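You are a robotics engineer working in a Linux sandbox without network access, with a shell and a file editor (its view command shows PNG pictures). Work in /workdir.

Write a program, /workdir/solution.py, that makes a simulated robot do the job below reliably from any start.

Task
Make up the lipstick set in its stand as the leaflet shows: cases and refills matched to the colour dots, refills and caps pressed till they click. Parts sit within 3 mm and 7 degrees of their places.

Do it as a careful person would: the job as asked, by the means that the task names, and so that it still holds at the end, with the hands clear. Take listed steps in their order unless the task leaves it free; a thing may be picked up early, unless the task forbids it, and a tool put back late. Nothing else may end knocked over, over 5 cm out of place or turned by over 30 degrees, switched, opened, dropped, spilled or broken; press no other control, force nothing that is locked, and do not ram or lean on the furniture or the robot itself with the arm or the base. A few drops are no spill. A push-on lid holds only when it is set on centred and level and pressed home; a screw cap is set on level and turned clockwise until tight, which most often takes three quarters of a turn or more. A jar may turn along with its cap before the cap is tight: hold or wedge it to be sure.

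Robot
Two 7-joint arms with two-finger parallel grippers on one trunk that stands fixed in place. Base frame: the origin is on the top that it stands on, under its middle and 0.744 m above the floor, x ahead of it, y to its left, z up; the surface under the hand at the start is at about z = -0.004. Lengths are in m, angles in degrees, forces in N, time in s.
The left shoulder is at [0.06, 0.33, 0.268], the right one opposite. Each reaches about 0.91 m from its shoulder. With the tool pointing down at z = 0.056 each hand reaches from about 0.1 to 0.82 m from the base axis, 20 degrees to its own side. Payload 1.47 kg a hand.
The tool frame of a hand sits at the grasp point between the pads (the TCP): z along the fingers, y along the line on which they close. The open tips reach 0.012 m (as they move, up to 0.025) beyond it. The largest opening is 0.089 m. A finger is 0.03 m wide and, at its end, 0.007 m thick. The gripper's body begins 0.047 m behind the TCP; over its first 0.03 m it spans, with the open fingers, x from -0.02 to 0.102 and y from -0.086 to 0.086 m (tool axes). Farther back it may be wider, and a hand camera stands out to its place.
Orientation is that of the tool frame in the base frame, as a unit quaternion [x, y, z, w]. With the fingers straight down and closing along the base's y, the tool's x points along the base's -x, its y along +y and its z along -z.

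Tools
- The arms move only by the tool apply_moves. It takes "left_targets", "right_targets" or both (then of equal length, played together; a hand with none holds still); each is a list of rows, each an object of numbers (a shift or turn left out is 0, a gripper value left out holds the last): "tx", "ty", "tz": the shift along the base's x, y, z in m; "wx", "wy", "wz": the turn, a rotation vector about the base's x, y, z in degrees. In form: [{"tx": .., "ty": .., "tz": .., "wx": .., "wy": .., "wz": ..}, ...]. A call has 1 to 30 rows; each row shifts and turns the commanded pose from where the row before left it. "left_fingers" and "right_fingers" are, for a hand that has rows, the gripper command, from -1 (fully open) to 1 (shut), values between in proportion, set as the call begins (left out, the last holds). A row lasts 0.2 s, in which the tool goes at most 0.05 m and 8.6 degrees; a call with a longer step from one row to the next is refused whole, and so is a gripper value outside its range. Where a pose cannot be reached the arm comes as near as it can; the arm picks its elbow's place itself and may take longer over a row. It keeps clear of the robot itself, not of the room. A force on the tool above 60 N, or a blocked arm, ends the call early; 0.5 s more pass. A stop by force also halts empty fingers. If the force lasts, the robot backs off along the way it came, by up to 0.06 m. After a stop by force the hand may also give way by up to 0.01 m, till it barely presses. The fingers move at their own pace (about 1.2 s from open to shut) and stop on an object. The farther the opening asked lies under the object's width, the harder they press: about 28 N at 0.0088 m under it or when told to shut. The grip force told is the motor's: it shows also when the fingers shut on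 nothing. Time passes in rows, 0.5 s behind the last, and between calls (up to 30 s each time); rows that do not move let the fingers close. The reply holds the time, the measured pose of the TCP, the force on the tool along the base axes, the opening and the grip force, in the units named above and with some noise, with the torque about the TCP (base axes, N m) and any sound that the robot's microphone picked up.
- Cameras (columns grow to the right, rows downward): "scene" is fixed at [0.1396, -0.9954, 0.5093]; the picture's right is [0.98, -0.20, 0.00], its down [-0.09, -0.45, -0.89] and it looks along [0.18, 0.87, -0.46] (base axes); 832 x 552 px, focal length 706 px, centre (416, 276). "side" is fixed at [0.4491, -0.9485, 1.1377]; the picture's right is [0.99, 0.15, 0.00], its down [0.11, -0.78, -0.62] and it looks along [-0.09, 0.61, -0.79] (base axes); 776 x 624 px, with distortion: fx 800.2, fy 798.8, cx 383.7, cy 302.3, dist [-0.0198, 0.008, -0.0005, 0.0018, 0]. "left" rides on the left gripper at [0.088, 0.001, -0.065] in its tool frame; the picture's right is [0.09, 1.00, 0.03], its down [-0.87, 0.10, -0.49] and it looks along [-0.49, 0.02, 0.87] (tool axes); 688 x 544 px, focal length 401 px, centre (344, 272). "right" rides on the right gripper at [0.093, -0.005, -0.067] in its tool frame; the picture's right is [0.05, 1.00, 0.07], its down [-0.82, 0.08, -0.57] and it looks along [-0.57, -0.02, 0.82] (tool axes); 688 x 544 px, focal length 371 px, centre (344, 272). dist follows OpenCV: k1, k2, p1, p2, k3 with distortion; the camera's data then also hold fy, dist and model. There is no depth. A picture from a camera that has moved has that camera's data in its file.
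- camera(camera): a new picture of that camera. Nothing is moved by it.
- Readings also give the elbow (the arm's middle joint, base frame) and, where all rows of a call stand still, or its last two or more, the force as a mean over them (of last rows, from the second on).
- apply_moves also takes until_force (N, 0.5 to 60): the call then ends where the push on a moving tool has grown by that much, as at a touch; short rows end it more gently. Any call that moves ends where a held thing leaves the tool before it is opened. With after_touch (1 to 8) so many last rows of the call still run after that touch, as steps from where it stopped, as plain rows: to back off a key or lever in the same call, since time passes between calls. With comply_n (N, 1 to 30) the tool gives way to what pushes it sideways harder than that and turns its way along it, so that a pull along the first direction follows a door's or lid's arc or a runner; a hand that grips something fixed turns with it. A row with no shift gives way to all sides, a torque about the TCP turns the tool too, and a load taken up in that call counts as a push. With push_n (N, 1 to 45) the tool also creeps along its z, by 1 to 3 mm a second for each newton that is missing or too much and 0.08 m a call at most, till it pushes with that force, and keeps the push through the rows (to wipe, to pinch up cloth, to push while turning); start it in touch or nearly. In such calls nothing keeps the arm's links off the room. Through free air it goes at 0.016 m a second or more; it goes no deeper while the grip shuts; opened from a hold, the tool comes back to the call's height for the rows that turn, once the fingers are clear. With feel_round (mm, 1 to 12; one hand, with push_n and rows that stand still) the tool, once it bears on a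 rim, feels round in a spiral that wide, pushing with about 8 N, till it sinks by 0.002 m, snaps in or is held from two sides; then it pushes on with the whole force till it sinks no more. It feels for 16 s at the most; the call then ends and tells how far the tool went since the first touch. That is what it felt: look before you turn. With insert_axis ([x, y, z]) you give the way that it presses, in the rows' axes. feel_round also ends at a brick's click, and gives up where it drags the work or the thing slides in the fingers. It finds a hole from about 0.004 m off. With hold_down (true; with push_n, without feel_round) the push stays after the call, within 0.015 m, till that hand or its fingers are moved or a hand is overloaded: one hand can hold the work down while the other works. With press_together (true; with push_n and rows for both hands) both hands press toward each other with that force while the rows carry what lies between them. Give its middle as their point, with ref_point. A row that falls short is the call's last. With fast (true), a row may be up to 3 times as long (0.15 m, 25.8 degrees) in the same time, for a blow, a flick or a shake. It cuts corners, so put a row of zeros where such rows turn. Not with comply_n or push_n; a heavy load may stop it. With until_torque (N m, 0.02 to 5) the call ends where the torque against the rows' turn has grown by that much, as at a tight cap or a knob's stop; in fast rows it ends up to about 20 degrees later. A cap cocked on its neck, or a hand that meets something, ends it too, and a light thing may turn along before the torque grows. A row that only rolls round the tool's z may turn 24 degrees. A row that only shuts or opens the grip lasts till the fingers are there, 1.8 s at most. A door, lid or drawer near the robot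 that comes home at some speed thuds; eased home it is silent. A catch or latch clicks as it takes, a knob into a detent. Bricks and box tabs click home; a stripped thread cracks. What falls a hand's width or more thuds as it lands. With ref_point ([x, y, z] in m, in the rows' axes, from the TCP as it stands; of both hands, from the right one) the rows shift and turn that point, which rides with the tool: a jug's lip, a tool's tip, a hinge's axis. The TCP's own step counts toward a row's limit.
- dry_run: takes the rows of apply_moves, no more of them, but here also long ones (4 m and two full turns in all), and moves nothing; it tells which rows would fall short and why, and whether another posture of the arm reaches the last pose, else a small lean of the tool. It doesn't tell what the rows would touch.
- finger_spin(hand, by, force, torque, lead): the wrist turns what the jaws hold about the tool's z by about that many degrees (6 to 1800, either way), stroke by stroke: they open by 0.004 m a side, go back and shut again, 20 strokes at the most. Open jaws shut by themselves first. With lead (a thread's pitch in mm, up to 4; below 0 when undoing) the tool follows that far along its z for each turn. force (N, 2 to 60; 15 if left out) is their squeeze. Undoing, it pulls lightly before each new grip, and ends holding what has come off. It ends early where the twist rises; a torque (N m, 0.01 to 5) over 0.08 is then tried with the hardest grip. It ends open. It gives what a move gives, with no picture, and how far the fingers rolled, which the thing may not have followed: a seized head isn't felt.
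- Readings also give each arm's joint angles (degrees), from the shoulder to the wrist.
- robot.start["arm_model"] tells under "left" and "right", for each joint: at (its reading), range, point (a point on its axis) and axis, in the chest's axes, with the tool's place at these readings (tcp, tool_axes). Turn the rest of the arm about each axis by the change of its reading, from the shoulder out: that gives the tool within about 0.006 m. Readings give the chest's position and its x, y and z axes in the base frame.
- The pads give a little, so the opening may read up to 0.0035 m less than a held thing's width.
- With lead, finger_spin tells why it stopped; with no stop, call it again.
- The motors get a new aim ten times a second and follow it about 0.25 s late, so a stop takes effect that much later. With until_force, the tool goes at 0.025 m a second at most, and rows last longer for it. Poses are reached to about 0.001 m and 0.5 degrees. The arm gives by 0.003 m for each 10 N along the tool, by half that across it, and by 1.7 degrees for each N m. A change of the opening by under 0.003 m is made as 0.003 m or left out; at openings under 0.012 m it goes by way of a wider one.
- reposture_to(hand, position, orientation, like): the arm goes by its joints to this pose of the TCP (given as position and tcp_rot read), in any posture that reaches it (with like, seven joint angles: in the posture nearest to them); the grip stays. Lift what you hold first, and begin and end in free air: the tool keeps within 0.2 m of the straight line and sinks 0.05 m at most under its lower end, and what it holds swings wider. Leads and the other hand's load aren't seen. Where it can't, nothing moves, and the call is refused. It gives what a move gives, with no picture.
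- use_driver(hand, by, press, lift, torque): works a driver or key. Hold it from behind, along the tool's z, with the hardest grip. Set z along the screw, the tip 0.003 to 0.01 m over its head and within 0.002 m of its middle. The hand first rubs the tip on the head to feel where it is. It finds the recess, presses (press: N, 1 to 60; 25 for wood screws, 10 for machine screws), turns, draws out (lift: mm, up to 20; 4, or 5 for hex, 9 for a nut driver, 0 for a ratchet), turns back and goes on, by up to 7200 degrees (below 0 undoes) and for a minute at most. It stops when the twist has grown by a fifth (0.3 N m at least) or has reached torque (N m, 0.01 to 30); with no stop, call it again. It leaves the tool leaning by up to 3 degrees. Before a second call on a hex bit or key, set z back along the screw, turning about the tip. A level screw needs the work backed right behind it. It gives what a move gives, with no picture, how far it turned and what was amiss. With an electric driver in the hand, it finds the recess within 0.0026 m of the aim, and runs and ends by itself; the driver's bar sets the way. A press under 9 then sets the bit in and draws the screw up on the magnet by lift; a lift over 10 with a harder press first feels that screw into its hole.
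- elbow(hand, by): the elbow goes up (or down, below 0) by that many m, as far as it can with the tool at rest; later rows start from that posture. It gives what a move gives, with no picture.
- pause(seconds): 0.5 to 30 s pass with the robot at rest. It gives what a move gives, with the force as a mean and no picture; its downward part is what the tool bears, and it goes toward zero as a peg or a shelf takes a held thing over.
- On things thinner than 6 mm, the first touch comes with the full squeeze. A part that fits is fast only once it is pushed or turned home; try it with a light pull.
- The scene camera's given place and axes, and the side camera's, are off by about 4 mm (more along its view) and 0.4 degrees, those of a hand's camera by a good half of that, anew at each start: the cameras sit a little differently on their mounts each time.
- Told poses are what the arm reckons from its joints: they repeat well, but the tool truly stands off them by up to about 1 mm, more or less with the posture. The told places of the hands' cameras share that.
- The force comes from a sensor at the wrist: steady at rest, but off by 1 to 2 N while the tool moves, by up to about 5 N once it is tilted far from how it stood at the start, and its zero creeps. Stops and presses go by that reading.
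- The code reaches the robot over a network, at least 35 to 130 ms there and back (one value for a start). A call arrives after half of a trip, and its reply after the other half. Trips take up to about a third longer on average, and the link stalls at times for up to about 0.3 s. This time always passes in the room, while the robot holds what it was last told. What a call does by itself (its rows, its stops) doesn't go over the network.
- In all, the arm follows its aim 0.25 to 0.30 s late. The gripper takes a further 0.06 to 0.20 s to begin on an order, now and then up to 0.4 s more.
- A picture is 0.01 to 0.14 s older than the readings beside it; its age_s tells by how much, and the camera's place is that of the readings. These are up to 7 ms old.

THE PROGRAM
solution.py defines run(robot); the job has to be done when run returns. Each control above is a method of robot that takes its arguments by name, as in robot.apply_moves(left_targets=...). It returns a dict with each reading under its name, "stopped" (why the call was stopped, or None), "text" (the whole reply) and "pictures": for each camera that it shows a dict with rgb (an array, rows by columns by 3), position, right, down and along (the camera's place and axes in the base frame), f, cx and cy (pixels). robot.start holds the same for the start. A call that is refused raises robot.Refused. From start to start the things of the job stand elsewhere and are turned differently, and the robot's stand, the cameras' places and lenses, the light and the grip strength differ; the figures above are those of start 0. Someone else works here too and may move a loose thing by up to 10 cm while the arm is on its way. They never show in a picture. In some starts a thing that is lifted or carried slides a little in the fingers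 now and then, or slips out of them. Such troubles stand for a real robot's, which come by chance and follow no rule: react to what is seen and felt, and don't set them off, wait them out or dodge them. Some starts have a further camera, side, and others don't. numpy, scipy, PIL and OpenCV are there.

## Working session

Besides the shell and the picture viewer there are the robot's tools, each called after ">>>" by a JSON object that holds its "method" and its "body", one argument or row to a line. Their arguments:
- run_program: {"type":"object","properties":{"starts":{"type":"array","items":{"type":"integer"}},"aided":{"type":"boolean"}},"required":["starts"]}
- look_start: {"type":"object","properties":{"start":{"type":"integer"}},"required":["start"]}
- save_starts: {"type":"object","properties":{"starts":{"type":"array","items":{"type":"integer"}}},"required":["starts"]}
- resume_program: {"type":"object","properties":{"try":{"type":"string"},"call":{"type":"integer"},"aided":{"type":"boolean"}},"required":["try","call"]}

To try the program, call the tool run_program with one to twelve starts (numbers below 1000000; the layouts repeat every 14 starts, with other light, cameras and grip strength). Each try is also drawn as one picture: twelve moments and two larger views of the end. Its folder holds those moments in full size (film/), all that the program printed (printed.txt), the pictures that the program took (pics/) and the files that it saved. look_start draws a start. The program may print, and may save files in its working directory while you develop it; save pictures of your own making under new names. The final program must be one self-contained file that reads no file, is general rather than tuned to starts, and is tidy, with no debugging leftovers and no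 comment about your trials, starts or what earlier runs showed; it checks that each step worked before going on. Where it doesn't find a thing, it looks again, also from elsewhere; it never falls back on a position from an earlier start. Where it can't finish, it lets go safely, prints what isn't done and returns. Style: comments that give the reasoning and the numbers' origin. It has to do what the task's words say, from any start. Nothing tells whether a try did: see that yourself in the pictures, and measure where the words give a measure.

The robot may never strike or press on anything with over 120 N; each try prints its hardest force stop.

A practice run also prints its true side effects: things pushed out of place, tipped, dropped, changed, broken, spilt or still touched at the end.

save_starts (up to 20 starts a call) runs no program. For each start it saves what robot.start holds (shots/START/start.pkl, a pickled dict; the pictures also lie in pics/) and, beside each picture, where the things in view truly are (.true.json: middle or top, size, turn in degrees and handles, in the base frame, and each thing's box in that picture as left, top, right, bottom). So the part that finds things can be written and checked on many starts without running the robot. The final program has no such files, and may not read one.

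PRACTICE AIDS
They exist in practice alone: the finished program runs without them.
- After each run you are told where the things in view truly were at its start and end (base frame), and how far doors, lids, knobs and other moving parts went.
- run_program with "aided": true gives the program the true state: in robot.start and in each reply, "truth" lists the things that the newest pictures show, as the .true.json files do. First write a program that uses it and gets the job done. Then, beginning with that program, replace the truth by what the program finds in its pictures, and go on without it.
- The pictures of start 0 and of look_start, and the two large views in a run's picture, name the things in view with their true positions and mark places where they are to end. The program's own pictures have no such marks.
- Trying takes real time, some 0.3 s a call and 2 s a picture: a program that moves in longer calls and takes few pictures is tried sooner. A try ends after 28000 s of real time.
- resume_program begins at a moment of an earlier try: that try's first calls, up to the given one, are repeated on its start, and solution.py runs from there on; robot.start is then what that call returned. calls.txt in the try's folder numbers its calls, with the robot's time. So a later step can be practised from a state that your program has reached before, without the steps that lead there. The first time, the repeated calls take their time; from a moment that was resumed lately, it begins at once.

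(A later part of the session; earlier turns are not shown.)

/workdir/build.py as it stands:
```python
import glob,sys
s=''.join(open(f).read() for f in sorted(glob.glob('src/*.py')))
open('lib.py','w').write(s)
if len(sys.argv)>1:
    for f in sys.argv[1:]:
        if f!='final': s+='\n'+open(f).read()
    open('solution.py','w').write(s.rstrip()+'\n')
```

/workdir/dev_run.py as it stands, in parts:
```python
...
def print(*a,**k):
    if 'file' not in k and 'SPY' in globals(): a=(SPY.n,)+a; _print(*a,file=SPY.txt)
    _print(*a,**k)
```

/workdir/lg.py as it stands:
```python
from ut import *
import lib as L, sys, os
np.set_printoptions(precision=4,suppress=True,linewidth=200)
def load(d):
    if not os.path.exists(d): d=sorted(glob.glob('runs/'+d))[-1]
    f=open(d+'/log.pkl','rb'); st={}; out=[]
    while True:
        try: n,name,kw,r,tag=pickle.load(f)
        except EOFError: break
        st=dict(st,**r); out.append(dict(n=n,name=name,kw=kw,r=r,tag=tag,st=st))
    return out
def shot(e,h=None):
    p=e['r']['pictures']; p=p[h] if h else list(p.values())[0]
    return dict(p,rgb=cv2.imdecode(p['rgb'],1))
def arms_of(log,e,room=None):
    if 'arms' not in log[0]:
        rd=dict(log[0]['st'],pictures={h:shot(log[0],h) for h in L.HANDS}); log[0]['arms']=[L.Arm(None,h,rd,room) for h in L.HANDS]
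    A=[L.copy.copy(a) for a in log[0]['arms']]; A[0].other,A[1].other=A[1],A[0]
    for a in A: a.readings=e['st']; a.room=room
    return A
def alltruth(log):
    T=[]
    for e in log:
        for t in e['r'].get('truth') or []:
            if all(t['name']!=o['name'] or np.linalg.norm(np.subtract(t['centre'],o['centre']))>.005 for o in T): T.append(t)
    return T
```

```bash
cd /workdir && cat src/g_eyes.py src/f2_parts.py
```

```text
# --------------------------------------------------------------------------- looking

class Eyes:
    """Takes pictures with the hand cameras and keeps the room up to date with them."""

    def __init__(self, robot, arms, room):
        self.robot, self.arms, self.room = robot, arms, room

    def masked(self, picture):
        picture.hide_spheres(np.vstack([MAST_SPHERES, FLANGES]))
        for arm in self.arms:
            tool = hand_spheres(arm.opening)
            picture.hide_spheres(np.vstack([link_spheres(arm.hand, arm.q), placed(tool[tool[:, 3] > .005], arm.p, arm.R)]))
            for side in (1, -1):
                picture.hide(arm.p + pad_corners(arm.opening) * [1, side, 1] @ arm.R.T)
        return picture

    def picture(self, arm):
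        shot = self.robot.camera(camera=arm.hand)['pictures'][arm.hand]
        return self.masked(Picture(shot, arm.R @ arm.camera_error, arm.camera_white))

    def find_room(self):
        pictures = [self.masked(Picture(self.robot.start['pictures'][name])) for name in ('scene',) + HANDS]
        self.room.easel = find_easel(pictures)
        for picture in pictures:
            picture.hide(self.room.easel.corners(.02))
        self.room.table = find_table(pictures, self.room.easel)

    def views(self, arm, point, distance, slants, bearings=range(0, 360, 45), other_stays=False):
        """Ways to aim a camera at a point, with nothing of the robot or the leaflet between."""
        options = []
        for slant, bearing, roll in grid(slants, bearings, range(0, 360, 45)) * DEG:
            if slant or not bearing:
                toward = -np.cos(slant) * Z + np.sin(slant) * heading(bearing)
                R = frame(toward, heading(roll + bearing + .01)) @ arm.camera_axes
                R = frame(R[:, 2], R[:, 1])
                p = point - distance * toward - R @ arm.camera_place
                options.append((1 + R[2, 2] + .7 * slant + .1 * RANDOM.random(), [(p, R)]))
        space = Space(self.room, arm.hand, arm.opening, arm.other.spheres() if other_stays else NO_SPHERES, arm.load)
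        for way in space.ways(arm.q, options):
            (p, R), = way.poses
            camera = p + R @ arm.camera_place
            sight = beads(point + .03 * unit(camera - point), camera, .012)
            robot = np.vstack([space.robot, link_spheres(arm.hand, way.postures[0], LINK_GUARD)])
            if (gaps_to(sight, robot).min() > -LINK_GUARD and gaps_to(sight, MAST_SPHERES).min() > 0
                    and self.room.easel.distance(sight[:, :3]).min() > 0):
                yield way

    def picture_from(self, arm, ways, **options):
        try:
            arm.enter(ways, **options)
        except Slipped:
            raise
        except Setback:
            return None
        return self.picture(arm)

    def look_at(self, point, distance, slants=(0, 25), arms=None):
        """A picture of a point from about that distance, by whichever camera gets there best, if any."""
        choices = [(arm, list(itertools.islice(self.views(arm, point, distance, slants), 60))) for arm in arms or self.arms]
        arm, ways = min(choices, key=lambda choice: choice[1][0].cost if choice[1] else np.inf)
        return self.picture_from(arm, ways, keep_free=beads(point, point + distance * Z, distance / 3))

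    def survey(self, around, count=16):
        """Pictures of ever more of the table, working outward from a point."""
        room, step = self.room, .02
        xs, ys = np.arange(-.04, .8, step), np.arange(-.9, .9, step)
        cells = grid(xs, ys, [room.level + .01]).reshape(len(xs), len(ys), 3)
        reach = np.min([length((cells - SHOULDER * m)[..., :2]) for m in MIRROR.values()], 0)
        unseen = ((room.table.inset(cells) > .03) & (room.easel.inset(cells) < 0) & (reach > .06) & (reach < .7)
                  & (length(cells) > .06)) / (1 + (length(cells - around) / .4) ** 2)
        fresh = np.ones(unseen.shape)
        for _ in range(count):
            gain = ndimage.gaussian_filter(unseen, .1 / step, mode='constant') * fresh * (unseen > 0)
            aim = cells[np.unravel_index(np.argmax(gain), gain.shape)]
            fresh[length(cells - aim) < .06] *= .1
            # From 0.34 m a pixel is about 1 mm, and the fingers stay over the brush.
            picture = self.look_at(aim, .34)
            if picture:
                steep = unit(picture.origin - cells)[..., 2] > np.cos(42 * DEG)
                seen = ndimage.binary_erosion(picture.shows(picture.project(cells)), border_value=1)
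                unseen[seen & steep] *= .12
                yield picture

    def find_blocks(self, around):
        """Search for the stand and the holder, whichever is not known, and give the pictures taken."""
        room, pictures = self.room, []
        for picture in self.survey(around):
            pictures.append(picture)
            if not room.stand:
                room.stand = STAND_FACE.find(picture, room.level, room.scale, room.seated)
                if room.stand and room.colours is None:
                    pictures += self.measure_stand(picture)
            if room.stand and not room.holder:
                finds = (HOLDER_FACE.find(picture, room.level, room.scale) for picture in pictures[::-1])
                room.holder = next((find for find in finds if find and room.stand.inset(find.foot) < 0), None)
            if room.stand and (room.holder or len(pictures) > 14):
                for block in filter(None, (room.stand, room.holder)):
                    block.foot[2] = room.level
                return pictures
        raise Setback('the stand is nowhere to be seen')

    def measure_stand(self, first):
        """Close looks from both hands tell the stand's size from its distance, and the colours."""
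        room = self.room
        views = [[self.look_at(room.stand.to_world([x, 0, STAND_SIZE[2]]), .2, arms=[arm]) for x in (-.06, .06)]
                 for arm in self.arms]
        pictures = [picture for pair in views for picture in pair if picture]
        room.stand = STAND_FACE.fit(pictures + [first], room.stand, doubt=.008, free_scale=True)
        room.stand = STAND_FACE.fit(pictures or [first], room.stand, free_scale=len(pictures) > 1)
        room.scale, room.table.foot[2] = room.stand.scale, room.stand.foot[2]
        for arm in self.arms:
            own = [picture for picture in pictures + [first] if picture.white is arm.camera_white]
            if own:
                arm.camera_white[:] = stand_white(own, room.stand)
        room.colours = dot_colours(pictures + [first], room.stand)
        return pictures

    def check_blocks(self, picture):
        """Follow small shifts of the stand and the holder; forget one that is gone from its place."""
        room = self.room
        for name, face, seated in (('stand', STAND_FACE, room.seated), ('holder', HOLDER_FACE, ())):
            block = getattr(room, name)
            if not block or unit(picture.origin - block.foot)[2] < .6:
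                continue
            there, in_view = face.agreement(picture, block, seated)
            if in_view > .3 and there < .6:
                block = face.fit([picture], block)
                found = face.agreement(picture, block, seated)[0] > .65 and abs(block.foot[2] - room.level) < .012
                block.foot[2] = room.level
                if not found:
                    setattr(room, name, None)
                    self.find_blocks(block.foot)
                    raise Setback(f'the {name} has been moved')
                if in_view > .6:
                    setattr(room, name, block)

    def stand_in(self, picture):
        """The stand just as this picture has it, or None if too little of it shows."""
        room = self.room
        picture = picture.without(room.parts() + [arm.carried for arm in self.arms if arm.load])
        stand = STAND_FACE.fit([picture], room.stand, doubt=.002)
        there, in_view = STAND_FACE.agreement(picture, stand)
        return stand if there > .6 and in_view > .2 and abs(stand.foot[2] - room.level) < .005 else None

    def locate_stand(self, picture):
        self.check_blocks(picture)
        stand = self.stand_in(picture)
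        if not stand:
            self.scan(self.look_at(self.room.stand.foot, .3))
            raise Setback('the stand could not be made out from over its socket')
        self.room.stand = replace(stand, foot=np.r_[stand.foot[:2], self.room.level])
        return stand

    def take_aim(self, arm, socket):
        """Measure a held part against the stand below it, and give the stand as this hand sees it.

        The hand's own camera cannot tell how far off the part is, so the other looks across.
        Both see the stand, which takes the errors of the cameras' places out.
        """
        bearings = np.arctan2(arm.R[1, 1], arm.R[0, 1]) / DEG + np.array([0, 25, -25, 50, -50])
        across = self.picture_from(arm.other, self.views(arm.other, arm.carried.foot - .02 * Z, .25, (45, 60),
                                                         np.r_[bearings, bearings + 180], other_stays=True), other_stays=True)
        pictures = [self.picture(arm)]
        stand = self.locate_stand(pictures[0])
        if across and (same := self.stand_in(across)):
            across.origin += stand.over_socket(socket) - same.over_socket(socket)
            pictures.append(across)
        arm.load = fit_held(pictures, arm.load, arm.p, arm.R)
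        return stand

    def scan(self, picture):
        """Bring the room up to date with a picture, and give the loose parts that it shows well."""
        if not picture:
            return []
        self.check_blocks(picture)
        return Surfaces(picture, self.room).update()

    def confirm(self, part, slants=(25, 40)):
        """Look at a part, from a second side if need be, and forget it if it isn't there."""
        for arms in (None, self.arms[:1], self.arms[1:]):
            if part not in self.room.loose or part in self.scan(self.look_at(part.middle, .26, slants, arms)):
                return
        self.room.loose = [other for other in self.room.loose if other is not part]

    def gather(self, kind, count, around):
        """Look till just so many loose parts of a kind are known, and their colours; give them."""
        def known():
            return [part for part in self.room.loose if part.kind is kind]

        pictures, checked = self.survey(around), []
        while True:
            # Seen from less than 36 degrees off its axis, a case looks too much like the table.
            doubtful = [part for part in known() if part not in checked and (
                len(known()) > count or kind in (CASE, REFILL) and all(slant < 36 * DEG for slant, _ in part.tints))]
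            if doubtful and len(known()) >= count:
                checked.append(doubtful[0])
                self.confirm(doubtful[0], (42, 52))
            elif len(known()) < count and (picture := next(pictures, None)):
                self.scan(picture)
            else:
                return known()


# --------------------------------------------------------------------------- the parts

GOLD = heading(66 * DEG)[:2]    # its tint against white points this way


def bare_table(look, hidden, window):
    """How the table would look with nothing on it: the median over a window of so many pixels."""
    small, hidden = look[4::8, 4::8], hidden[4::8, 4::8]
    reach = np.linspace(-window / 16, window / 16, 9).round().astype(int)
    padded = np.pad(np.where(hidden[..., None], np.inf, small), [(reach[-1],) * 2] * 2 + [(0, 0)], constant_values=np.inf)
    stack = np.sort([padded[i:i + len(small), j:j + small.shape[1]] for i, j in grid(reach, reach) + reach[-1]], 0)
    median = np.take_along_axis(stack, np.isfinite(stack).sum(0, keepdims=True) // 2, 0)[0]
    return cv2.resize(cv2.blur(np.where(np.isfinite(median), median, small), (3, 3)), look.shape[1::-1])


def facing_frame(picture, feet, axes):
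    """For parts seen in a picture: the way to the camera, and the side and front of their cylinders."""
    view = unit(picture.origin - feet - .02 * axes)
    side = unit(np.cross(axes, view) + 1e-9)
    return view, side, np.cross(side, axes)


def outline(picture, kind, scale, feet, axes):
    """Points on the edges of a part for many poses, and the directions across those edges."""
    view, side, front = facing_frame(picture, feet, axes)
    # Rows of (side, front, height) for the points and for the edge's direction there.
    points, along, start = [], [], 0
    arc = heading(np.linspace(20, 160, 9) * DEG)
    for end, radius, _ in kind.zones:
        sides = grid((-radius, radius), [0], np.arange(start + .001, end, .0025))
        points += [sides] + [radius * arc + height * Z for height in ((end,) if start else (0, end))]
        along += [0 * sides + Z] + [np.cross(Z, arc)] * (1 if start else 2)
        start = end
    basis = np.stack([side, front, axes], 1)
    points, along = np.vstack(points) @ basis, np.vstack(along) @ basis
    # The far half of a rim shows only on the end that is turned to the camera.
    head_on = ((axes * view).sum(1) > 0)[:, None, None]
    rim = np.where(head_on, start * Z - kind.zones[-1][1] * arc, -kind.zones[0][1] * arc)
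    points = feet[:, None] + scale * np.hstack([points, rim @ basis])
    return points, np.cross(np.hstack([along, np.cross(Z, arc) @ basis]), view[:, None])


def outline_contrast(picture, kind, scale, feet, axes, reaches):
    """How clearly each of those points shows, from 0 to 1, and which are in view."""
    points, outward = outline(picture, kind, scale, feet, axes)
    contrast = 0
    for reach in reaches:
        change, seen = picture.step_across(points, outward, reach)
        step = length(change - .5 * change.mean(-1, keepdims=True))     # shading counts half
        contrast = contrast + seen * step ** 2 / (step ** 2 + (.07 if kind is CAP else .12) ** 2) / len(reaches)
    return contrast, seen


def side_tints(picture, part, low, high):
    """The tints in view between two heights on the side of a part that faces the camera."""
    _, side, front = facing_frame(picture, part.foot, part.axis)
    ring = heading(np.linspace(65, 115, 5) * DEG)[:, :2] @ [side, front] * part.width / 2
    pixels = picture.project(ring[:, None] + part.at(np.linspace(low, high, 8)[:, None] * part.scale))
    return picture.read(picture.tint, pixels)[picture.shows(pixels)] - picture.white


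def note_tint(picture, part):
    starts = [0] + [zone[0] for zone in part.kind.zones]
    for start, (end, _, surface) in zip(starts, part.kind.zones):
        tints = side_tints(picture, part, start + .2 * (end - start), end - .3 * (end - start))
        if surface == 'colour' and len(tints) > 20:
            slant = np.arccos(abs(unit(picture.origin - part.middle) @ part.axis))
            part.tints.append((slant, np.median(tints, 0)))


def fit_held(pictures, load, p, R):
    """A part's pose between the fingers. They centre it; it can only slide and swivel between them."""
    pivot = load.at(np.clip((Z * (tip_reach(load.width) - .008) - load.foot) @ load.axis, .008, load.firm - .008))
    usual = np.array([.0012, .0004, .0012, 2 * DEG])
    # The lipstick is cut on the slant, so only the firm length has a known outline.
    firm = replace(load.kind, zones=load.kind.zones[:-1]) if load.firm < load.height else load.kind
    # One picture alone cannot tell a shift along its line of sight.
    blind = unit(load.foot - (pictures[0].origin - p) @ R) * (len(pictures) == 1)

    def poses(values):
        swivel = turn(1, values[:, 3])
        return pivot + values[:, :3] + swivel @ (load.foot - pivot), swivel @ load.axis

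    def score(values):
        feet, axes = poses(values)
        views = [outline_contrast(picture, firm, load.scale, p + feet @ R.T, axes @ R.T, (1.5, 4)) for picture in pictures]
        odd = np.log1p((values / usual) ** 2).sum(1) + ((values[:, :3] @ np.c_[Y, blind] / usual[1]) ** 2).sum(1)
        return np.mean([np.where(seen, contrast, .6).mean(1) for contrast, seen in views], 0) - .006 * odd

    tries = [climb(score, np.zeros(4), usual * [wide, 1, wide, wide], rounds=10, count=100 * wide) for wide in (1, 5)]
    (foot,), (axis,) = poses(max(tries, key=lambda fit: fit[1])[0][None])
    return replace(load, foot=foot, axis=axis)


class Surfaces:
    """A picture of the table, each pixel rated from -1 to 1 for each surface that parts have."""

    def __init__(self, picture, room):
        self.picture, self.room, self.scale = picture, room, room.stand.scale
        for block in room.blocks() + [room.easel]:
            if block is not room.holder:
                picture.hide(block.corners(.002))
        for place in room.seated:
            picture.hide_spheres(room.stand.home(*place).spheres())
        self.pixel = min(length(picture.on_level(picture.centre, room.level) - picture.origin), .4) / picture.f
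        tint = picture.tint - picture.white.astype(np.float32)
        look = np.dstack([tint, picture.log.mean(2)])
        on_holder = picture.region(room.holder.corners(.002) if room.holder else NO_SPHERES[:, :3]) & (picture.hidden == 0)
        table = bare_table(look, on_holder | (picture.hidden > 0), .09 / self.pixel)
        if on_holder.any():
            holder = np.median(look[on_holder], 0)
            table[on_holder & (length(tint - holder[:2]) < length(tint - table[..., :2]))] = holder
        wood, lighter = table[..., :2], (look - table)[..., 2]

        def off_hue(hue, least):
            """Distance to the tints of a hue that are clearly stronger than the wood's."""
            strength = np.maximum(tint @ hue, np.maximum(wood @ hue + .2, least))
            return length(tint - strength[..., None] * hue) / (.7 + strength)

        distances = {
            'table': np.hypot(length(tint - wood), .12 * lighter),
            'gold': off_hue(GOLD, .5),
            'colour': np.min([off_hue(hue, .45) for hue in unit(room.colours)], 0),
            # A cap is a milky grey that lets a little of the wood through.
            'clear': np.hypot(np.minimum(length(tint - .3 * wood + [0, .05]), length(tint - .65 * wood + [0, .04])),
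                              .3 * np.minimum(lighter + .1, 0))}
        ratings = {}
        for surface, distance in distances.items():
            rest = np.min([d for name, d in distances.items() if name != surface], 0)
            ratings[surface] = np.tanh(2.5 * (rest - distance) / (rest + distance + .03)).astype(np.float32)
        ratings['any'] = -ratings.pop('table')
        # The wrong surface of a part is still better than bare table.
        self.maps = {surface: (rating + ratings['any']) / 2 for surface, rating in ratings.items()}
        # The brush's glossy handle takes on the wood's tint; it shows as a dark stripe.
        stripe = cv2.morphologyEx(look[..., 2], cv2.MORPH_BLACKHAT, np.ones((int(.025 / self.pixel),) * 2))
        self.maps['black'] = np.tanh(10 * stripe - 1.5) - np.maximum(ratings['gold'], ratings['colour']).clip(0)

    def skin(self, kind, feet, axes):
        """For each zone and for the end in view: its surface, sample pixels and area in the picture."""
        view, side, front = facing_frame(self.picture, feet, axes)
        basis, head_on = np.stack([side, front, axes], 1) * self.scale, (axes * view).sum(1)
        arc, start = heading(np.arccos(np.linspace(-.8, .8, 5))), 0
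        for end, radius, surface in kind.zones:
            count = int((end - start) / .003) + 1
            heights = start + (end - start) * (np.arange(count) + .5) / count
            points = (radius * arc + heights[:, None, None] * Z).reshape(-1, 3) @ basis
            yield surface, self.picture.project(feet[:, None] + points), 2 * radius * (end - start) * np.sqrt(1 - head_on ** 2)
            start = end
        disc = np.sqrt(np.linspace(.05, .95, 12))[:, None] * heading(np.arange(12) * 2.4)
        points = np.where(head_on[:, None, None] > 0, radius * disc + end * Z, kind.zones[0][1] * disc) @ basis
        yield 'any', self.picture.project(feet[:, None] + points), np.pi * radius ** 2 * np.abs(head_on)

    def halo(self, kind, feet, axes):
        """Pixels 4 mm outside a part's outline."""
        view, side, _ = facing_frame(self.picture, feet, axes)
        radius, height = kind.zones[0][1], kind.zones[-1][0]
        sides = grid((-radius - .004, radius + .004), np.linspace(0, height, 5)) @ np.stack([side, axes], 1)
        beyond = np.cross(view, side) * (radius * np.abs((axes * view).sum(1, keepdims=True)) + .004)
        ends = [end + share * radius * side for end in (-beyond, height * axes + beyond) for share in (-.6, -.2, .2, .6)]
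        return self.picture.project(feet[:, None] + self.scale * np.hstack([sides, np.stack(ends, 1)]))

    def rate(self, kind, feet, axes, edges=True):
        """For poses of a part: how well they match (1 at best), the share in view, and their rank."""
        picture, total, seen, weights, areas = self.picture, 0, 0, 0, 0
        for surface, pixels, area in self.skin(kind, feet, axes):
            rating, shown = picture.read(self.maps[surface], pixels), picture.shows(pixels)
            # The root lets narrow bands count too: they tell the kinds and their two ends apart.
            total += np.sqrt(area) * np.where(shown, rating, .25).mean(1)
            seen, weights, areas = seen + area * shown.mean(1), weights + np.sqrt(area), areas + area
        halo = self.halo(kind, feet, axes)
        match = total / weights - .6 * np.where(picture.shows(halo), picture.read(self.maps['any'], halo).clip(0), .6).mean(1)
        if edges:
            contrast, _ = outline_contrast(picture, kind, self.scale, feet, axes, (1.5, .0015 / self.pixel + 1))
            match = (match + contrast.mean(1)) / 2
        # Of two that match alike, the one that explains more of the picture ranks higher.
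        return match, seen / areas, match * np.sqrt(areas) * picture.f * self.pixel / .025 / length(
            feet + kind.gold * axes - picture.origin)

    def settle(self, part):
        """The part at the pose nearby that matches best, and its rating."""
        def poses(values):
            axes = turn(2, values[:, 2]) @ part.axis
            return part.middle + values * [1, 1, 0] - axes * part.height / 2, axes

        values, _ = climb(lambda v: self.rate(part.kind, *poses(v))[0], np.zeros(3), [.003, .003, 8 * DEG], rounds=8, count=64)
        feet, axes = poses(values[None])
        return (replace(part, foot=feet[0], axis=axes[0]), *np.ravel(self.rate(part.kind, feet, axes)))

    def guesses(self, pixel):
        """The parts that could explain a patch of gold."""
        near, guesses = np.linspace(-.006, .006, 5), []
        for kind, stance in itertools.product(KINDS, (1, 0, -1)):
            if stance and kind is BRUSH or stance < 0 and kind is REFILL:
                continue
            values = grid(near, near, [0] if stance else np.arange(0, 360, 15) * DEG)
            axes = stance * Z + (not stance) * heading(values[:, 2])
            height = {1: kind.gold, 0: kind.zones[0][1], -1: kind.zones[-1][0] - kind.gold}[stance]
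            gold = self.picture.on_level(pixel, self.room.level + height * self.scale) + values * [1, 1, 0]
            feet = gold - axes * kind.gold * self.scale
            ranks = self.rate(kind, feet, axes, edges=False)[2]
            guesses.append((ranks.max(), Part(kind, feet[ranks.argmax()], axes[ranks.argmax()], self.scale)))
        best = max(rank for rank, _ in guesses)
        return [part for rank, part in guesses if rank > max(.05, best - .25)]

    def update(self):
        """Bring the list of loose parts up to date, and give those that this picture shows well."""
        picture, room = self.picture, self.room

        def judged(part, seen):
            ray = picture.origin - part.middle
            return seen > .8 and length(ray) < .55 and unit(ray)[2] > np.cos(58 * DEG)

        def overlap(a, b):
            return cdist(*(picture.project(part.spheres()[:, :3]) for part in (a, b))).min() < .009 / self.pixel

        # Every part has some gold on it, so new ones are looked for there.
        gold = cv2.GaussianBlur(self.maps['gold'].clip(0) * (picture.hidden == 0), (0, 0), .004 / self.pixel)
        pixels = np.argwhere((gold == ndimage.maximum_filter(gold, int(.012 / self.pixel))) & (gold > .03))[:, ::-1]
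        pixels = pixels[room.table.inset(picture.on_level(pixels, room.level + .01)) > .015]
        rivals = [part for pixel in pixels[np.argsort(-picture.read(gold, pixels))[:24]] for part in self.guesses(pixel)]
        if room.holder:
            rivals = [part for part in rivals if room.holder.inset(part.middle) < 0]
            rivals += [Part(kind, foot, Z, self.scale) for foot in room.holder.to_world(HOLES * self.scale)
                       for kind in (BRUSH, REFILL) if self.rate(kind, foot[None], Z[None])[0] > .15]
        unjudged = [part for part in room.loose if not judged(part, self.rate(part.kind, part.foot[None], part.axis[None])[1])]
        entries = []
        for part in rivals + [part for part in room.loose if part not in unjudged]:
            found, match, seen, rank = self.settle(part)
            # What was seen before, or rests as its kind is laid out, gets the benefit of the doubt.
            trust = 1.15 if part in room.loose else 1 if round(part.axis[2]) == part.kind.stands else .78
            entries.append((trust * rank, trust * match, seen, part, found))
        winners, shown = list(unjudged), []
        for _, match, seen, part, found in sorted(entries, key=lambda entry: -entry[0]):
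            known = part in room.loose
            if not any(overlap(found, other) for other in winners if not (known and other in room.loose)):
                winners.append(part)
                part.foot, part.axis = found.foot, found.axis
                note_tint(picture, part)
                if match > .33 if known else match > .48 and judged(part, seen):
                    shown.append(part)
        room.loose = unjudged + shown
        return shown
```

```bash
cd /workdir && cat dev_log.py dev_run.py res.py x_ref.py sl; ls runs | tail
```

```text
import pickle,time as _time,traceback
np.set_printoptions(precision=4,suppress=True,linewidth=200)
class Spy:
    """Records every call; pictures are stored as PNG."""
    def __init__(s,robot):
        s.r=robot; s.start=robot.start; s.Refused=robot.Refused; s.f=open('log.pkl','wb'); s.tag=''; s.truth={}; s.n=0; s.txt=open('log.txt','w')
        s.keep('start',{},robot.start)
    last_truth=[]
    def note(s,name,data): pickle.dump((s.n,name,data,{},s.tag),s.f); s.f.flush()
    def keep(s,name,kw,r):
        d=dict(r)
        d['pictures']={k:dict(v,rgb=cv2.imencode('.png',np.asarray(v['rgb']))[1]) for k,v in (r.get('pictures') or {}).items()}
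        pickle.dump((s.n,name,kw,d,s.tag),s.f); s.f.flush()
        if r.get('pictures'):
            s.last_truth=r.get('truth') or []
            for t in r.get('truth') or []: s.truth[(t['name'],tuple(t['centre']))]=t
    def __getattr__(s,name):
        def f(**kw):
            s.n+=1
            try: r=getattr(s.r,name)(**kw)
            except s.Refused as e:
                print(s.n,'REFUSED',name,kw.get('hand'),np.round(kw.get('like',[])),str(e)[:200],file=s.txt); s.n-=1; raise
            s.keep(name,kw,r)
            extra=[('stop' if 'as much as was asked' in l else l[:260]) for l in r['text'].split('\n') if not l.startswith(('left_','right_','chest','clock','left joints','right joints','stops so','hardest','truth'))]
            if name=='reposture_to':
                e=np.array(r[kw['hand']+'_joint angles'])-kw['like']
                if abs(e).max()>20 or r['stopped']: print(s.n,'rp',kw['hand'],np.round(kw['like']),e.round(),r['stopped'])
            if name=='dry_run' and 'fall short' in r['text']: print(s.n,'dry',list(kw),r['text'][:250])
            if 'clock' in r:
                h=kw.get('hand') or ('left' if 'left_targets' in kw else 'right')
                rows=kw.get(h+'_targets',[]); d=np.array([sum(x.get(k,0) for x in rows) for k in('tx','ty','tz')])*1000
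                print(s.n,name[:5],h[0],round(r['clock'],1),d.round(1),' '.join(f'{k.split(chr(95))[-1][:3]}={v:.2g}' for k,v in kw.items() if k not in('hand','position','like','orientation','insert_axis') and 'targets' not in k),'->',(np.array(r[h+'_position'])*1000).round(1),'F',r[h+'_contact_force'],'w',r[h+'_grip_width'],extra or '',file=s.txt)
            else: print(s.n,name,kw.get('camera',''),s.tag,file=s.txt)
            s.txt.flush()
            return r
        return f
def _trace(cls,name,fmt):
    f=getattr(cls,name)
    def g(self,*a,**k):
        old=SPY.tag; SPY.tag=name; n0=SPY.n; t=_time.process_time(); r='EXC'
        try:
            r=f(self,*a,**k); return r
        finally:
            SPY.tag=old
            try: m=fmt(self,r,*a)
            except Exception as e: m='?'
            if m is not None and SPY.n>n0: print(f'[{n0+1}-{SPY.n}] {name} {m} {_time.process_time()-t:.0f}s',file=SPY.txt)
    setattr(cls,name,g)
def _truth_err(P):
    T=[t for t in SPY.last_truth if P.kind.name in t['name'] and 'holder' not in t['name']]
    if T:
        t=min(T,key=lambda t:length(P.middle-t['centre'])); return P.middle-t['centre'],t['tilt']-np.degrees(np.arccos(abs(P.axis[2])))
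    return np.full(3,np.nan),np.nan
_fit_held=fit_held
def fit_held(pictures,load,p,R):
    out=_fit_held(pictures,load,p,R); e,t=_truth_err(out.moved(p,R))
    print('  held',load.kind.name,len(pictures),'change',((out.foot-load.foot)*1000).round(1),np.degrees(np.cross(load.axis,out.axis)[1]).round(1),'err(tool)',(e@R*1000).round(1),round(t,1),file=SPY.txt)
    SPY.note('origins',[q.origin for q in pictures]); SPY.note('held',(load.kind.name,load.scale,load.foot,load.axis,out.foot,out.axis,p,R,len(pictures))); return out
RESUME=None
def run(robot):
    global SPY
    SPY=robot=Spy(robot); t0=_time.process_time()
    if not hasattr(Job,'_t'):
        Job._t=1
        _trace(Job,'take',lambda s,r,P:f'{P.kind.name} {P.middle} {getattr(r,"hand",r)}')
        _trace(Job,'sink',lambda s,r,a,h,d:f'{r} dz {(a.p[2]-h)*1000:.1f}')
        for n in('hand_over','put_down','insert','press_home'):
            if hasattr(Job,n): _trace(Job,n,lambda s,r,a,*x:f'{getattr(a,"hand",a)} {r}')
        _trace(Eyes,'gather',lambda s,r,k,*x:f'{k.name} {[p.middle[:2].round(3).tolist()+p.tint.round(2).tolist() for p in r]}')
        _trace(Eyes,'find_blocks',lambda s,r,*x:f'{s.room.stand.foot} {s.room.stand.yaw/DEG:.1f} {s.room.scale:.3f} {s.room.colours.round(2).tolist()}')
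        for n in('choose','deliver','insert','press_home'):
            def wrap(f,n=n):
                def g(self,*a):
                    SPY.note('state',dump_state(self)); print('STATE',SPY.n,n,file=SPY.txt); return f(self,*a)
                return g
            setattr(Job,n,wrap(getattr(Job,n)))
    try:
        if RESUME:
            SPY.n=RESUME[0]; job=_Un(io.BytesIO(RESUME[1])).load(); job.arms[0].readings.update(robot.start)
            globals().get('resumed',Job.work)(job)
        else: job=Job(robot); job.run()
    except Exception: traceback.print_exc(file=__import__('sys').stdout)
    print('end',job.arms[0].readings['clock'],'cpu',round(_time.process_time()-t0),'calls',robot.n)
import io
class _Pk(pickle.Pickler):
    def persistent_id(s,o):
        if o is SPY: return 'SPY'
        if isinstance(o,Kind): return o.name.upper()
        if isinstance(o,type) and o.__module__==Job.__module__ and globals().get(o.__name__) is o: return o.__name__
class _Un(pickle.Unpickler):
    def persistent_load(s,n): return globals().get(n)
def dump_state(job):
    r=job.room; B=lambda b:b and (b.foot,b.yaw,b.size)
    job.arms[0].readings.pop('pictures',None); job.arms[0].readings.pop('truth',None); f=io.BytesIO(); _Pk(f).dump(job)
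    return dict(job=f.getvalue(),blocks=[B(b) for b in(r.table,r.easel,r.stand,r.holder)],scale=r.scale,colours=r.colours,loose=[(p.kind.name,p.foot,p.axis,p.tints) for p in r.loose],
                seated=[(k.name,i) for k,i in r.seated],cams=[(a.camera_place,a.camera_axes,a.camera_error,a.camera_white) for a in job.arms])

_print=print
def print(*a,**k):
    if 'file' not in k and 'SPY' in globals(): a=(SPY.n,)+a; _print(*a,file=SPY.txt)
    _print(*a,**k)
import sys,os
from lg import *
log=load(sys.argv[1]); n=int(sys.argv[2])
e=[e for e in log if e['name']=='state' and e['n']==n][0]
open('dev_res.py','w').write('RESUME=%r\n'%((n,e['kw']['job']),))
os.system('python build.py dev_log.py dev_run.py dev_res.py '+' '.join(sys.argv[3:]))
def run(robot):
    st=dict(robot.start)
    def look():
        r=robot.camera(camera='left')
        T={t['name'].split()[-1]:t for t in r['truth'] if abs(t['centre'][0]-.34)<.02 and abs(t['centre'][1]-.068)<.02}
        print([(k,t['centre'],t['tilt']) for k,t in T.items() if k!='refill'])
        return T
    def mv(d,n=5,f=None,**k):
        r=robot.apply_moves(left_targets=[dict(zip(('tx','ty','tz'),np.array(d)/n))]*n,**({} if f is None else dict(left_fingers=f)),**k); st.update(r)
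        if 'heard' in r['text']: print([l for l in r['text'].split('\n') if 'heard' in l]); return True
    P=lambda:np.array(st['left_position'])
    mv(np.array([.3392,.067,.085])-P()); mv(0*Z,2,1); T=look()
    c=P()+np.subtract(T['case']['centre'],T['cap']['centre'])*[1,1,0]
    for dx,dy in ((0,0),(.7,0),(0,.7),(-.7,0),(0,-.7),(1.2,1.2),(-1.2,1.2),(-1.2,-1.2),(1.2,-1.2)):
        mv(.02*Z); g=c+np.array([dx,dy,0])/1000; mv(g+.014*Z-P()); mv(g+.003*Z-P(),until_force=4); mv(-.01*Z,until_force=3)
        s=np.array([-.8,.7,-2.4])*30/4000; z=P()[2]
        h=mv(s,10); print(dx,dy,P(),st['left_contact_force'],end=''); s[2]-=P()[2]-z
        mv(-s); look()
        if h: mv(.02*Z); look(); break
#!/bin/bash
# sl run from to
awk -v a=$2 -v b=$3 '$1+0>0{n=$1+0} n>=a&&n<=b' runs/$1/log.txt | sed -E 's/(apply|repos) (.) [0-9.]* /\1 \2 /; s/apply //; s/\[0 0 0\] //; s/  +/ /g' | grep -v -E "dry_run|^STATE" | cut -c1-${4:-170}
021_start3
022_start3
023_start3
024_start3
025_start3
026_start3
026_start5
027_start5
028_start5
029_start5
```

```bash
cd /workdir && ls runs/024_start3 runs/026_start5 | head -40; cat lg.py; ./sl 024_start3 350 385 200
```

```text
runs/024_start3:
calls.txt
film
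film.png
log.pkl
log.txt
pics
printed.txt
solution.py

runs/026_start5:
calls.txt
film
film.png
log.pkl
log.txt
pics
printed.txt
solution.py
from ut import *
import lib as L, sys, os
np.set_printoptions(precision=4,suppress=True,linewidth=200)
def load(d):
    if not os.path.exists(d): d=sorted(glob.glob('runs/'+d))[-1]
    f=open(d+'/log.pkl','rb'); st={}; out=[]
    while True:
        try: n,name,kw,r,tag=pickle.load(f)
        except EOFError: break
        st=dict(st,**r); out.append(dict(n=n,name=name,kw=kw,r=r,tag=tag,st=st))
    return out
def shot(e,h=None):
    p=e['r']['pictures']; p=p[h] if h else list(p.values())[0]
    return dict(p,rgb=cv2.imdecode(p['rgb'],1))
def arms_of(log,e,room=None):
    if 'arms' not in log[0]:
        rd=dict(log[0]['st'],pictures={h:shot(log[0],h) for h in L.HANDS}); log[0]['arms']=[L.Arm(None,h,rd,room) for h in L.HANDS]
    A=[L.copy.copy(a) for a in log[0]['arms']]; A[0].other,A[1].other=A[1],A[0]
    for a in A: a.readings=e['st']; a.room=room
    return A
def alltruth(log):
    T=[]
    for e in log:
        for t in e['r'].get('truth') or []:
            if all(t['name']!=o['name'] or np.linalg.norm(np.subtract(t['centre'],o['centre']))>.005 for o in T): T.append(t)
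    return T
350 repos l {} -> [580.8 267.2 442.7] F [-0.1, 0.3, -0.2] w 0.0367 
351 REFUSED reposture_to right [ 25. 4. 18. 130. -51. 9. -116.] it found no way there; nothing moved
351 repos r {} -> [400.4 27. 222.7] F [-2.3, 0.7, 2.4] w 0.0208 
352 repos r {} -> [455.8 88.9 222.7] F [-1.7, 1.3, 1.6] w 0.0208 
353 repos r {} -> [301.2 198.8 141.1] F [0.9, 0.0, 0.0] w 0.0208 
355 camera right insert
 held cap 1 change [-2.1 -0.1 2.3] -1.0 err(tool) [-1.2 -0.3 2.4] -0.2
356 r [-0.6 0.6 0. ] {} -> [300.8 198.8 140.9] F [1.0, -0.2, 0.1] w 0.0208 
357 r [ -0.1 0.5 -40.4] {uf: 5.0} -> [301. 200.1 100.2] F [0.5, 0.0, 0.0] w 0.0208 
358 r [-0.4 -0.7 -5.7] {uf: 4.0} -> [300.9 199.1 95.1] F [0.7, 0.2, 0.1] w 0.0208 
359 r [ -0.3 0.3 -20.9] {uf: 4.0} -> [301.4 199.6 78.3] F [0.6, -0.3, 1.2] w 0.0208 ["stopped in row 11 (right hand): the force on the tool changed by as much as was asked; the commanded pose now lies
[359-359] sink right True 0s
360 r [-0.5 -1.2 -3.1] {} -> [300.9 199.2 78.2] F [0.7, -0.2, 4.8] w 0.0208 
361 r [-0.2 -1. -3.1] {} -> [301.2 199.2 78.1] F [0.3, -0.3, 8.5] w 0.0208 
362 r [-0.4 -1. -3.1] {} -> [301.4 199.3 78. ] F [0.5, -0.3, 12.7] w 0.0208 
363 r [-0.5 -1. -3.1] {} -> [301.3 199.3 77.9] F [0.4, -0.6, 16.5] w 0.0208 
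364 r [-0.4 -1. -3.1] {} -> [301.3 199.5 77.9] F [1.0, 0.5, 18.6] w 0.0208 
365 r [-0.4 -1.1 -3.1] {} -> [301.5 199.5 77.7] F [0.0, -0.3, 22.9] w 0.0208 
366 r [-0.5 -1.1 -3.1] {} -> [301.4 199.5 77.6] F [0.0, -0.7, 26.9] w 0.0208 
367 r [-0.5 -1.1 -3.1] {} -> [301.6 199.7 77.3] F [0.8, -0.1, 30.5] w 0.0208 
368 r [-0.6 -1.2 -3.1] {} -> [301.5 199.2 74.5] F [1.0, 0.8, 30.0] w 0.0208 
369 r [-0.5 -1. -3.1] {} -> [301.2 199.1 74.4] F [1.1, 1.1, 34.1] w 0.0208 
370 r [-0.4 -0.9 -3.1] {} -> [301.3 199.2 73.4] F [1.0, 0.4, 37.9] w 0.0208 ['heard: snap']
371 r [ 5. 11.9 29.1] {} -> [300.9 198.4 74.5] F [0.6, 0.0, -0.2] w 0.0208 
[360-371] press right True 0s
372 r {f: 0.3} -> [300.9 198.9 74.8] F [0.6, 0.0, 0.0] w 0.0307 
373 r [ 0. 0. 66.3] {} -> [301.3 198.8 140.7] F [0.8, 0.2, -0.1] w 0.0307 
[350-373] insert right None 1s
374 repos l {} -> [522.7 471.7 289.1] F [0.1, 0.3, -0.2] w 0.0367 
375 repos l {} -> [197.7 433.3 85.1] F [-0.1, 0.3, -0.2] w 0.0367 
377 camera left take
378 l [1.1 0.1 0.1] {} -> [199.3 433.8 85.4] F [-0.3, 0.2, -0.5] w 0.0367 
379 l [ -0.5 -0.4 -59.2] {uf: 5.0} -> [199.3 433.6 26.4] F [0.1, 0.2, -0.4] w 0.0367 
380 l [-0.5 -0.2 -6.2] {uf: 4.0} -> [199. 433.5 19.9] F [0.0, 0.2, -0.3] w 0.0367 
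381 l {f: 1.0} -> [198.9 433.6 19.9] F [0.0, 0.3, -0.4] w 0.0213 
382 l [-0.1 -0.2 65.3] {} -> [198.4 433.7 85.7] F [-0.3, 0.1, -0.5] w 0.0213 
[374-382] take cap [0.22 0.44 0.0012] left 0s
383 r {f: 0.17} -> [300.9 198.9 140.2] F [0.9, 0.1, 0.2] w 0.0367 
384 repos r {} -> [509.2 146.6 416.7] F [-0.9, 0.9, 1.1] w 0.0367 
385 REFUSED reposture_to left [ 48. -24. -40. 157. 98. -1. -132.] it found no way there; nothing moved
385 repos l {} -> [357.7 424. 107.6] F [0.1, 0.3, -0.4] w 0.0213 
```

```bash
cd /workdir && ./sl 026_start5 335 400 200; python - <<'E'
import json,glob
f=sorted(glob.glob('shots/5/**/*.true.json',recursive=True)); print(f)
d=json.load(open([x for x in f if 'scene' in x][0]))
for t in (d if isinstance(d,list) else d.get('things',d)): print({k:v for k,v in t.items() if k not in('box',)})
E
```

```text
335 l [ 4.8 -14. -14.4] for=5 -> [282.9 25.5 177.5] F [0.7, 0.4, 1.0] w 0.0373 
336 l [ 4.6 -12.7 -13.4] for=4 -> [287.9 13.4 164.3] F [1.1, 0.4, 1.0] w 0.0373 
337 l fin=1 -> [287.6 13.2 164.4] F [-0.2, -0.1, 1.2] w 0.0208 
338 r fin=0.17 -> [304.6 -32.6 144.1] F [0.4, 0.3, -0.3] w 0.037 
339 l [-10.3 26.7 27.8] -> [277.6 40.5 192.1] F [1.2, 0.5, 0.6] w 0.0208 
[326-339] hand_over right True 1s
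340 repos r -> [402.4 -95. 158.1] F [0.8, 0.3, 0.4] w 0.037 
341 REFUSED reposture_to left [ 11. -16. 20. 152. -43. 6. -125.] it found no way there; nothing moved
341 repos l -> [390.6 42.1 203.5] F [1.1, -0.1, 1.1] w 0.0208 
342 repos l -> [444.3 73.1 198.5] F [0.8, -0.4, 0.6] w 0.0208 
343 repos l -> [337.6 68.1 146.6] F [0.1, 0.0, -0.3] w 0.0208 
345 repos r -> [385.9 -37. 183.1] F [0.4, 0.0, -0.5] w 0.037 
346 camera right insert
347 camera left insert
 held cap 2 change [-0.4 -0.1 0.5] -0.4 err(tool) [ 1.6 -0.1 -0.2] 0.6
348 l [0.2 0.7 0.1] -> [338.6 69.5 146.5] F [0.1, 0.0, -0.2] w 0.0208 
349 l [ -0.1 -0.3 -28.2] for=5 -> [338. 69.1 118.2] F [0.0, -0.1, -0.1] w 0.0208 
350 l [ 0.4 -0. -19.9] for=4 -> [339.6 68.7 98.9] F [0.0, -0.1, -0.3] w 0.0208 
351 l [ 0. 0. -25.9] for=4 -> [339. 68.6 92.4] F [0.1, 0.0, 0.5] w 0.0208 ['stop']
352 l rou=4 n=9 -> [339.6 69.8 85.1] F [0.0, -0.1, -0.3] w 0.0208 ['the left tool went since the first touch: [0.0001, 0.0013, -0.0072]', 'stopped in row 3 (left hand): it sank and bears again, or is 
353 l [ 0. 0. -12.1] for=4 -> [339.9 69. 84.8] F [-0.2, 0.2, 0.6] w 0.0208 ['stop']
[351-353] sink True dz 2.8 0s
354 l fin=0.3 -> [339.9 69.1 84.8] F [0.0, 0.0, -0.2] w 0.0307 
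355 l [ 0. 0. 61.7] -> [339.1 69.8 146.5] F [-0.1, 0.0, -0.1] w 0.0307 
[340-355] insert left None 1s
356 l fin=1 -> [339. 69.7 146.5] F [0.0, 0.3, -0.3] w 0.0 
357 repos l -> [338.8 68.6 167.1] F [-0.1, 0.0, -0.1] w 0.0 
359 camera left press_home
360 l [ 0.7 -0. -38.3] for=5 -> [339.1 68.8 128.4] F [-0.1, -0.1, 0.0] w 0.0 
361 l [ 0.8 -0.3 -19.6] for=4 -> [340.2 69.8 108.7] F [-0.1, -0.1, -0.2] w 0.0 
362 l [ 0. 0. -10.9] for=4 -> [340.4 68.4 103.1] F [0.2, 0.0, 0.5] w 0.0 ['stop']
363 l [-0.9 0.8 -2.4] -> [339.8 69.2 102.9] F [0.4, -0.3, 4.1] w 0.0 
364 l [-0.6 0.4 -2.4] -> [339.7 69.3 102.8] F [0.5, -0.1, 7.2] w 0.0 
365 l [-0.6 0.3 -2.4] -> [340.1 68.5 102.5] F [0.0, 0.4, 12.2] w 0.0 
366 l [-0.8 0.7 -2.4] -> [340.1 68.5 102.4] F [-0.1, 0.3, 16.0] w 0.0 
367 l [-0.8 0.7 -2.4] -> [340.6 68.7 102.3] F [-0.1, 0.1, 19.0] w 0.0 
368 l [-1. 0.6 -2.4] -> [340.6 68.4 102.3] F [-0.4, 0.5, 24.7] w 0.0 
369 l [-1. 0.8 -2.4] -> [340.4 68.4 102.2] F [-0.6, 0.2, 28.0] w 0.0 
370 l [-0.9 0.8 -2.4] -> [340.1 68.3 102.2] F [0.3, 0.4, 31.3] w 0.0 
371 l [-0.8 0.8 -2.4] -> [340.1 68.5 102.1] F [-0.2, 0.3, 36.9] w 0.0 
372 l [-0.8 0.7 -2.4] -> [340.4 68.5 102. ] F [-0.3, 0.3, 40.2] w 0.0 
373 l [-0.9 0.7 -2.4] -> [340.3 68.5 102. ] F [-0.4, 0.3, 43.9] w 0.0 
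374 l [-0.9 0.7 -2.4] -> [340.3 68.4 101.9] F [-0.8, 0.7, 49.5] w 0.0 
375 l [-0.3 0.3 -0.9] -> [340.7 68.5 101.9] F [-0.3, 0.6, 48.9] w 0.0 
376 l [-0.6 0.3 -1.2] -> [340.8 68.2 101.9] F [-0.9, 1.3, 52.9] w 0.0 
377 l [10.7 -8.5 29.2] -> [339.9 69.6 103. ] F [0.4, -0.3, 2.6] w 0.0 
378 l [ 0. 0. 64.] -> [339.9 69.6 165.5] F [-0.1, -0.2, -0.7] w 0.0 
[356-378] press_home left EXC 0s
378 Setback: the cap did not click.
379 repos l -> [339.4 68.9 167.2] F [-0.1, -0.1, -0.2] w 0.0 
381 camera left press_home
382 l [ 0.6 -0.5 -39.1] for=5 -> [340.8 67.8 128.1] F [0.0, 0.0, -0.1] w 0.0 
383 l [ -0.6 0.4 -20. ] for=4 -> [339.9 68.2 107.5] F [0.0, -0.3, -0.3] w 0.0 
384 l [ 0. 0. -10.4] for=4 -> [340.4 68.4 103.1] F [0.2, -0.2, 0.8] w 0.0 ['stop']
385 l [-0.9 0.8 -2.4] -> [340.1 68.8 103. ] F [0.4, -0.7, 3.8] w 0.0 
386 l [-0.8 0.6 -2.4] -> [340. 68.5 102.7] F [0.5, -0.2, 9.0] w 0.0 
387 l [-0.7 0.7 -2.4] -> [340.1 68.6 102.6] F [0.8, -0.5, 11.5] w 0.0 
388 l [-0.8 0.7 -2.4] -> [340.3 68.4 102.3] F [0.4, -0.6, 15.4] w 0.0 
389 l [-0.9 0.8 -2.4] -> [340.6 68.4 102.2] F [0.2, -0.5, 18.9] w 0.0 
390 l [-1. 0.8 -2.4] -> [340.3 68. 102.1] F [1.0, -0.6, 23.7] w 0.0 
391 l [-0.9 1. -2.4] -> [340.4 68.2 102. ] F [0.7, -0.4, 27.3] w 0.0 
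392 l [-0.9 0.9 -2.4] -> [340.3 68.6 102. ] F [0.6, -0.9, 30.8] w 0.0 
393 l [-0.9 0.7 -2.4] -> [340.4 67.9 101.9] F [0.5, -0.6, 35.9] w 0.0 
394 l [-0.9 1. -2.4] -> [340.5 68. 101.8] F [0.0, -0.6, 39.7] w 0.0 
395 l [-1. 1. -2.4] -> [340.5 68. 101.8] F [0.3, -0.4, 42.9] w 0.0 
396 l [-1. 1. -2.4] -> [340.3 68.3 102. ] F [0.8, -0.9, 47.5] w 0.0 
397 l [-0.7 0.7 -2.1] -> [340.3 68.3 102. ] F [0.7, -1.2, 51.7] w 0.0 
398 l [ 11.1 -10.3 29.4] -> [340.1 68.3 103. ] F [0.5, -0.2, 2.7] w 0.0 
399 l [ 0. 0. 64.] -> [339.4 68.7 165. ] F [0.0, -0.2, -0.2] w 0.0 
[379-399] press_home left EXC 0s
399 Setback: the cap did not click.
400 repos l -> [340.4 68.2 167.3] F [0.1, -0.2, -0.1] w 0.0 
['shots/5/pics/000_left.true.json', 'shots/5/pics/000_right.true.json', 'shots/5/pics/000_scene.true.json', 'shots/5/pics/000_side.true.json']
{'name': 'lipstick case', 'centre': [0.185, 0.135, 0.017], 'size': [0.02, 0.02, 0.039], 'yaw': 117.0, 'tilt': 0, 'foot_top_z': [-0.002, 0.037]}
{'name': 'lipstick case', 'centre': [0.2, 0.39, 0.017], 'size': [0.02, 0.02, 0.039], 'yaw': -148.0, 'tilt': 0, 'foot_top_z': [-0.002, 0.037]}
{'name': 'lipstick case', 'centre': [0.325, 0.3, 0.017], 'size': [0.02, 0.02, 0.039], 'yaw': 37.0, 'tilt': 0, 'foot_top_z': [-0.002, 0.037]}
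{'name': 'lipstick case', 'centre': [0.453, 0.392, 0.017], 'size': [0.02, 0.02, 0.039], 'yaw': 129.0, 'tilt': 0, 'foot_top_z': [-0.002, 0.037]}
{'name': 'lip brush', 'centre': [0.237, -0.292, 0.047], 'size': [0.011, 0.011, 0.089], 'yaw': -177.0, 'tilt': 0, 'foot_top_z': [0.002, 0.092]}
{'name': 'lipstick refill', 'centre': [0.382, -0.32, 0.004], 'size': [0.012, 0.012, 0.045], 'yaw': 140.0, 'tilt': 90, 'foot_top_z': [-0.002, 0.01]}
{'name': 'clear lipstick cap', 'centre': [0.242, 0.149, 0.008], 'size': [0.021, 0.021, 0.044], 'yaw': 114.0, 'tilt': 90, 'foot_top_z': [-0.002, 0.019]}
{'name': 'lipstick refill', 'centre': [0.425, -0.253, 0.004], 'size': [0.012, 0.012, 0.045], 'yaw': 29.0, 'tilt': 90, 'foot_top_z': [-0.002, 0.01]}
{'name': 'clear lipstick cap', 'centre': [0.3, 0.207, 0.008], 'size': [0.021, 0.021, 0.044], 'yaw': 171.0, 'tilt': 90, 'foot_top_z': [-0.002, 0.019]}
{'name': 'lipstick refill', 'centre': [0.335, -0.352, 0.004], 'size': [0.012, 0.012, 0.045], 'yaw': 62.0, 'tilt': 90, 'foot_top_z': [-0.002, 0.01]}
{'name': 'clear lipstick cap', 'centre': [0.422, 0.147, 0.008], 'size': [0.021, 0.021, 0.044], 'yaw': -59.0, 'tilt': 90, 'foot_top_z': [-0.002, 0.019]}
{'name': 'lipstick refill', 'centre': [0.419, -0.182, 0.004], 'size': [0.012, 0.012, 0.045], 'yaw': -92.0, 'tilt': 90, 'foot_top_z': [-0.002, 0.01]}
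{'name': 'clear lipstick cap', 'centre': [0.425, 0.249, 0.008], 'size': [0.021, 0.021, 0.044], 'yaw': 126.0, 'tilt': 90, 'foot_top_z': [-0.002, 0.019]}
{'name': 'lipstick stand', 'centre': [0.32, 0.033, 0.01], 'size': [0.214, 0.065, 0.024], 'yaw': -101.0, 'tilt': 0, 'foot_top_z': [-0.002, 0.022]}
{'name': 'lipstick leaflet', 'centre': [0.636, 0.004, 0.126], 'size': [0.405, 0.186, 0.256], 'yaw': -89.0, 'tilt': 0, 'foot_top_z': [-0.002, 0.253]}
{'name': 'refill holder', 'centre': [0.201, -0.218, 0.005], 'size': [0.205, 0.042, 0.015], 'yaw': -64.0, 'tilt': 0, 'foot_top_z': [-0.002, 0.013]}
```

```bash
cd /workdir && grep -E "^352 " runs/026_start5/log.txt; grep -n -E "heard|rou=" runs/026_start5/log.txt | cut -c1-330; echo; grep -E "press|sink|heard" runs/024_start3/log.txt | cut -c1-200 | tail -32
```

```text
352 apply l 568.5 [0 0 0] rou=4 n=9 -> [339.6  69.8  85.1] F [0.0, -0.1, -0.3] w 0.0208 ['the left tool went since the first touch: [0.0001, 0.0013, -0.0072]', 'stopped in row 3 (left hand): it sank and bears again, or is held from two sides; the commanded pose is now the measured one']
142:113 apply l 208.8 [0 0 0] rou=4 n=9 -> [322.3 -12.4  50. ] F [-1.0, -1.0, 9.1] w 0.0191 ['the left tool went since the first touch: [0.0008, 0.0004, 0.0]']
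204:162 apply r 283.8 [-0.7 -0.9 -2.3]  -> [322.6 -14.7  75. ] F [-0.4, 0.2, 9.4] w 0.0125 ['heard: snap']
264:210 apply r 359.1 [-0.5 -0.8 -2.7]  -> [338.5  68.   75. ] F [0.4, 0.3, 8.5] w 0.0125 ['heard: snap']
327:261 apply l 435.6 [-1.   0.7 -2.2]  -> [346.  110.1  74.4] F [0.3, -0.4, 8.9] w 0.0125 ['heard: snap']
389:311 apply l 505.4 [-0.9  0.5 -2.2]  -> [329.5  27.1  74.4] F [-0.2, -0.1, 9.2] w 0.0125 ['heard: snap']
439:352 apply l 568.5 [0 0 0] rou=4 n=9 -> [339.6  69.8  85.1] F [0.0, -0.1, -0.3] w 0.0208 ['the left tool went since the first touch: [0.0001, 0.0013, -0.0072]', 'stopped in row 3 (left hand): it sank and bears again, or is held from two sides; the commanded pose is now the measured one']

[54-54] sink left True 0s
[73-73] sink left True 0s
[92-92] sink left True 0s
[111-111] sink left True 0s
[145-147] sink left False 0s
[155-157] sink left False 0s
[165-167] sink left False 0s
[175-175] sink left True 0s
[176-185] press left False 0s
[220-222] sink left True 0s
[223-235] press left False 0s
[271-272] sink left True 0s
278 apply l 483.4 [-1.1  0.4 -2. ] {} -> [300.  199.2  70.4] F [0.8, 0.7, 21.1] w 0.0125 ['heard: snap']
[273-279] press left True 0s
[315-315] sink right True 0s
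321 apply r 543.6 [-0.6 -1.1 -2.8] {} -> [279.6 163.3  70.4] F [0.6, 0.6, 22.0] w 0.0125 ['heard: snap']
[316-322] press right True 0s
[359-359] sink right True 0s
370 apply r 609.1 [-0.4 -0.9 -3.1] {} -> [301.3 199.2  73.4] F [1.0, 0.4, 37.9] w 0.0208 ['heard: snap']
[360-371] press right True 0s
[409-410] sink right True 0s
[411-420] press right False 0s
[459-460] sink right True 0s
[461-470] press right False 0s
[507-507] sink right True 0s
[508-518] press right False 0s
[538-538] sink left True 0s
```

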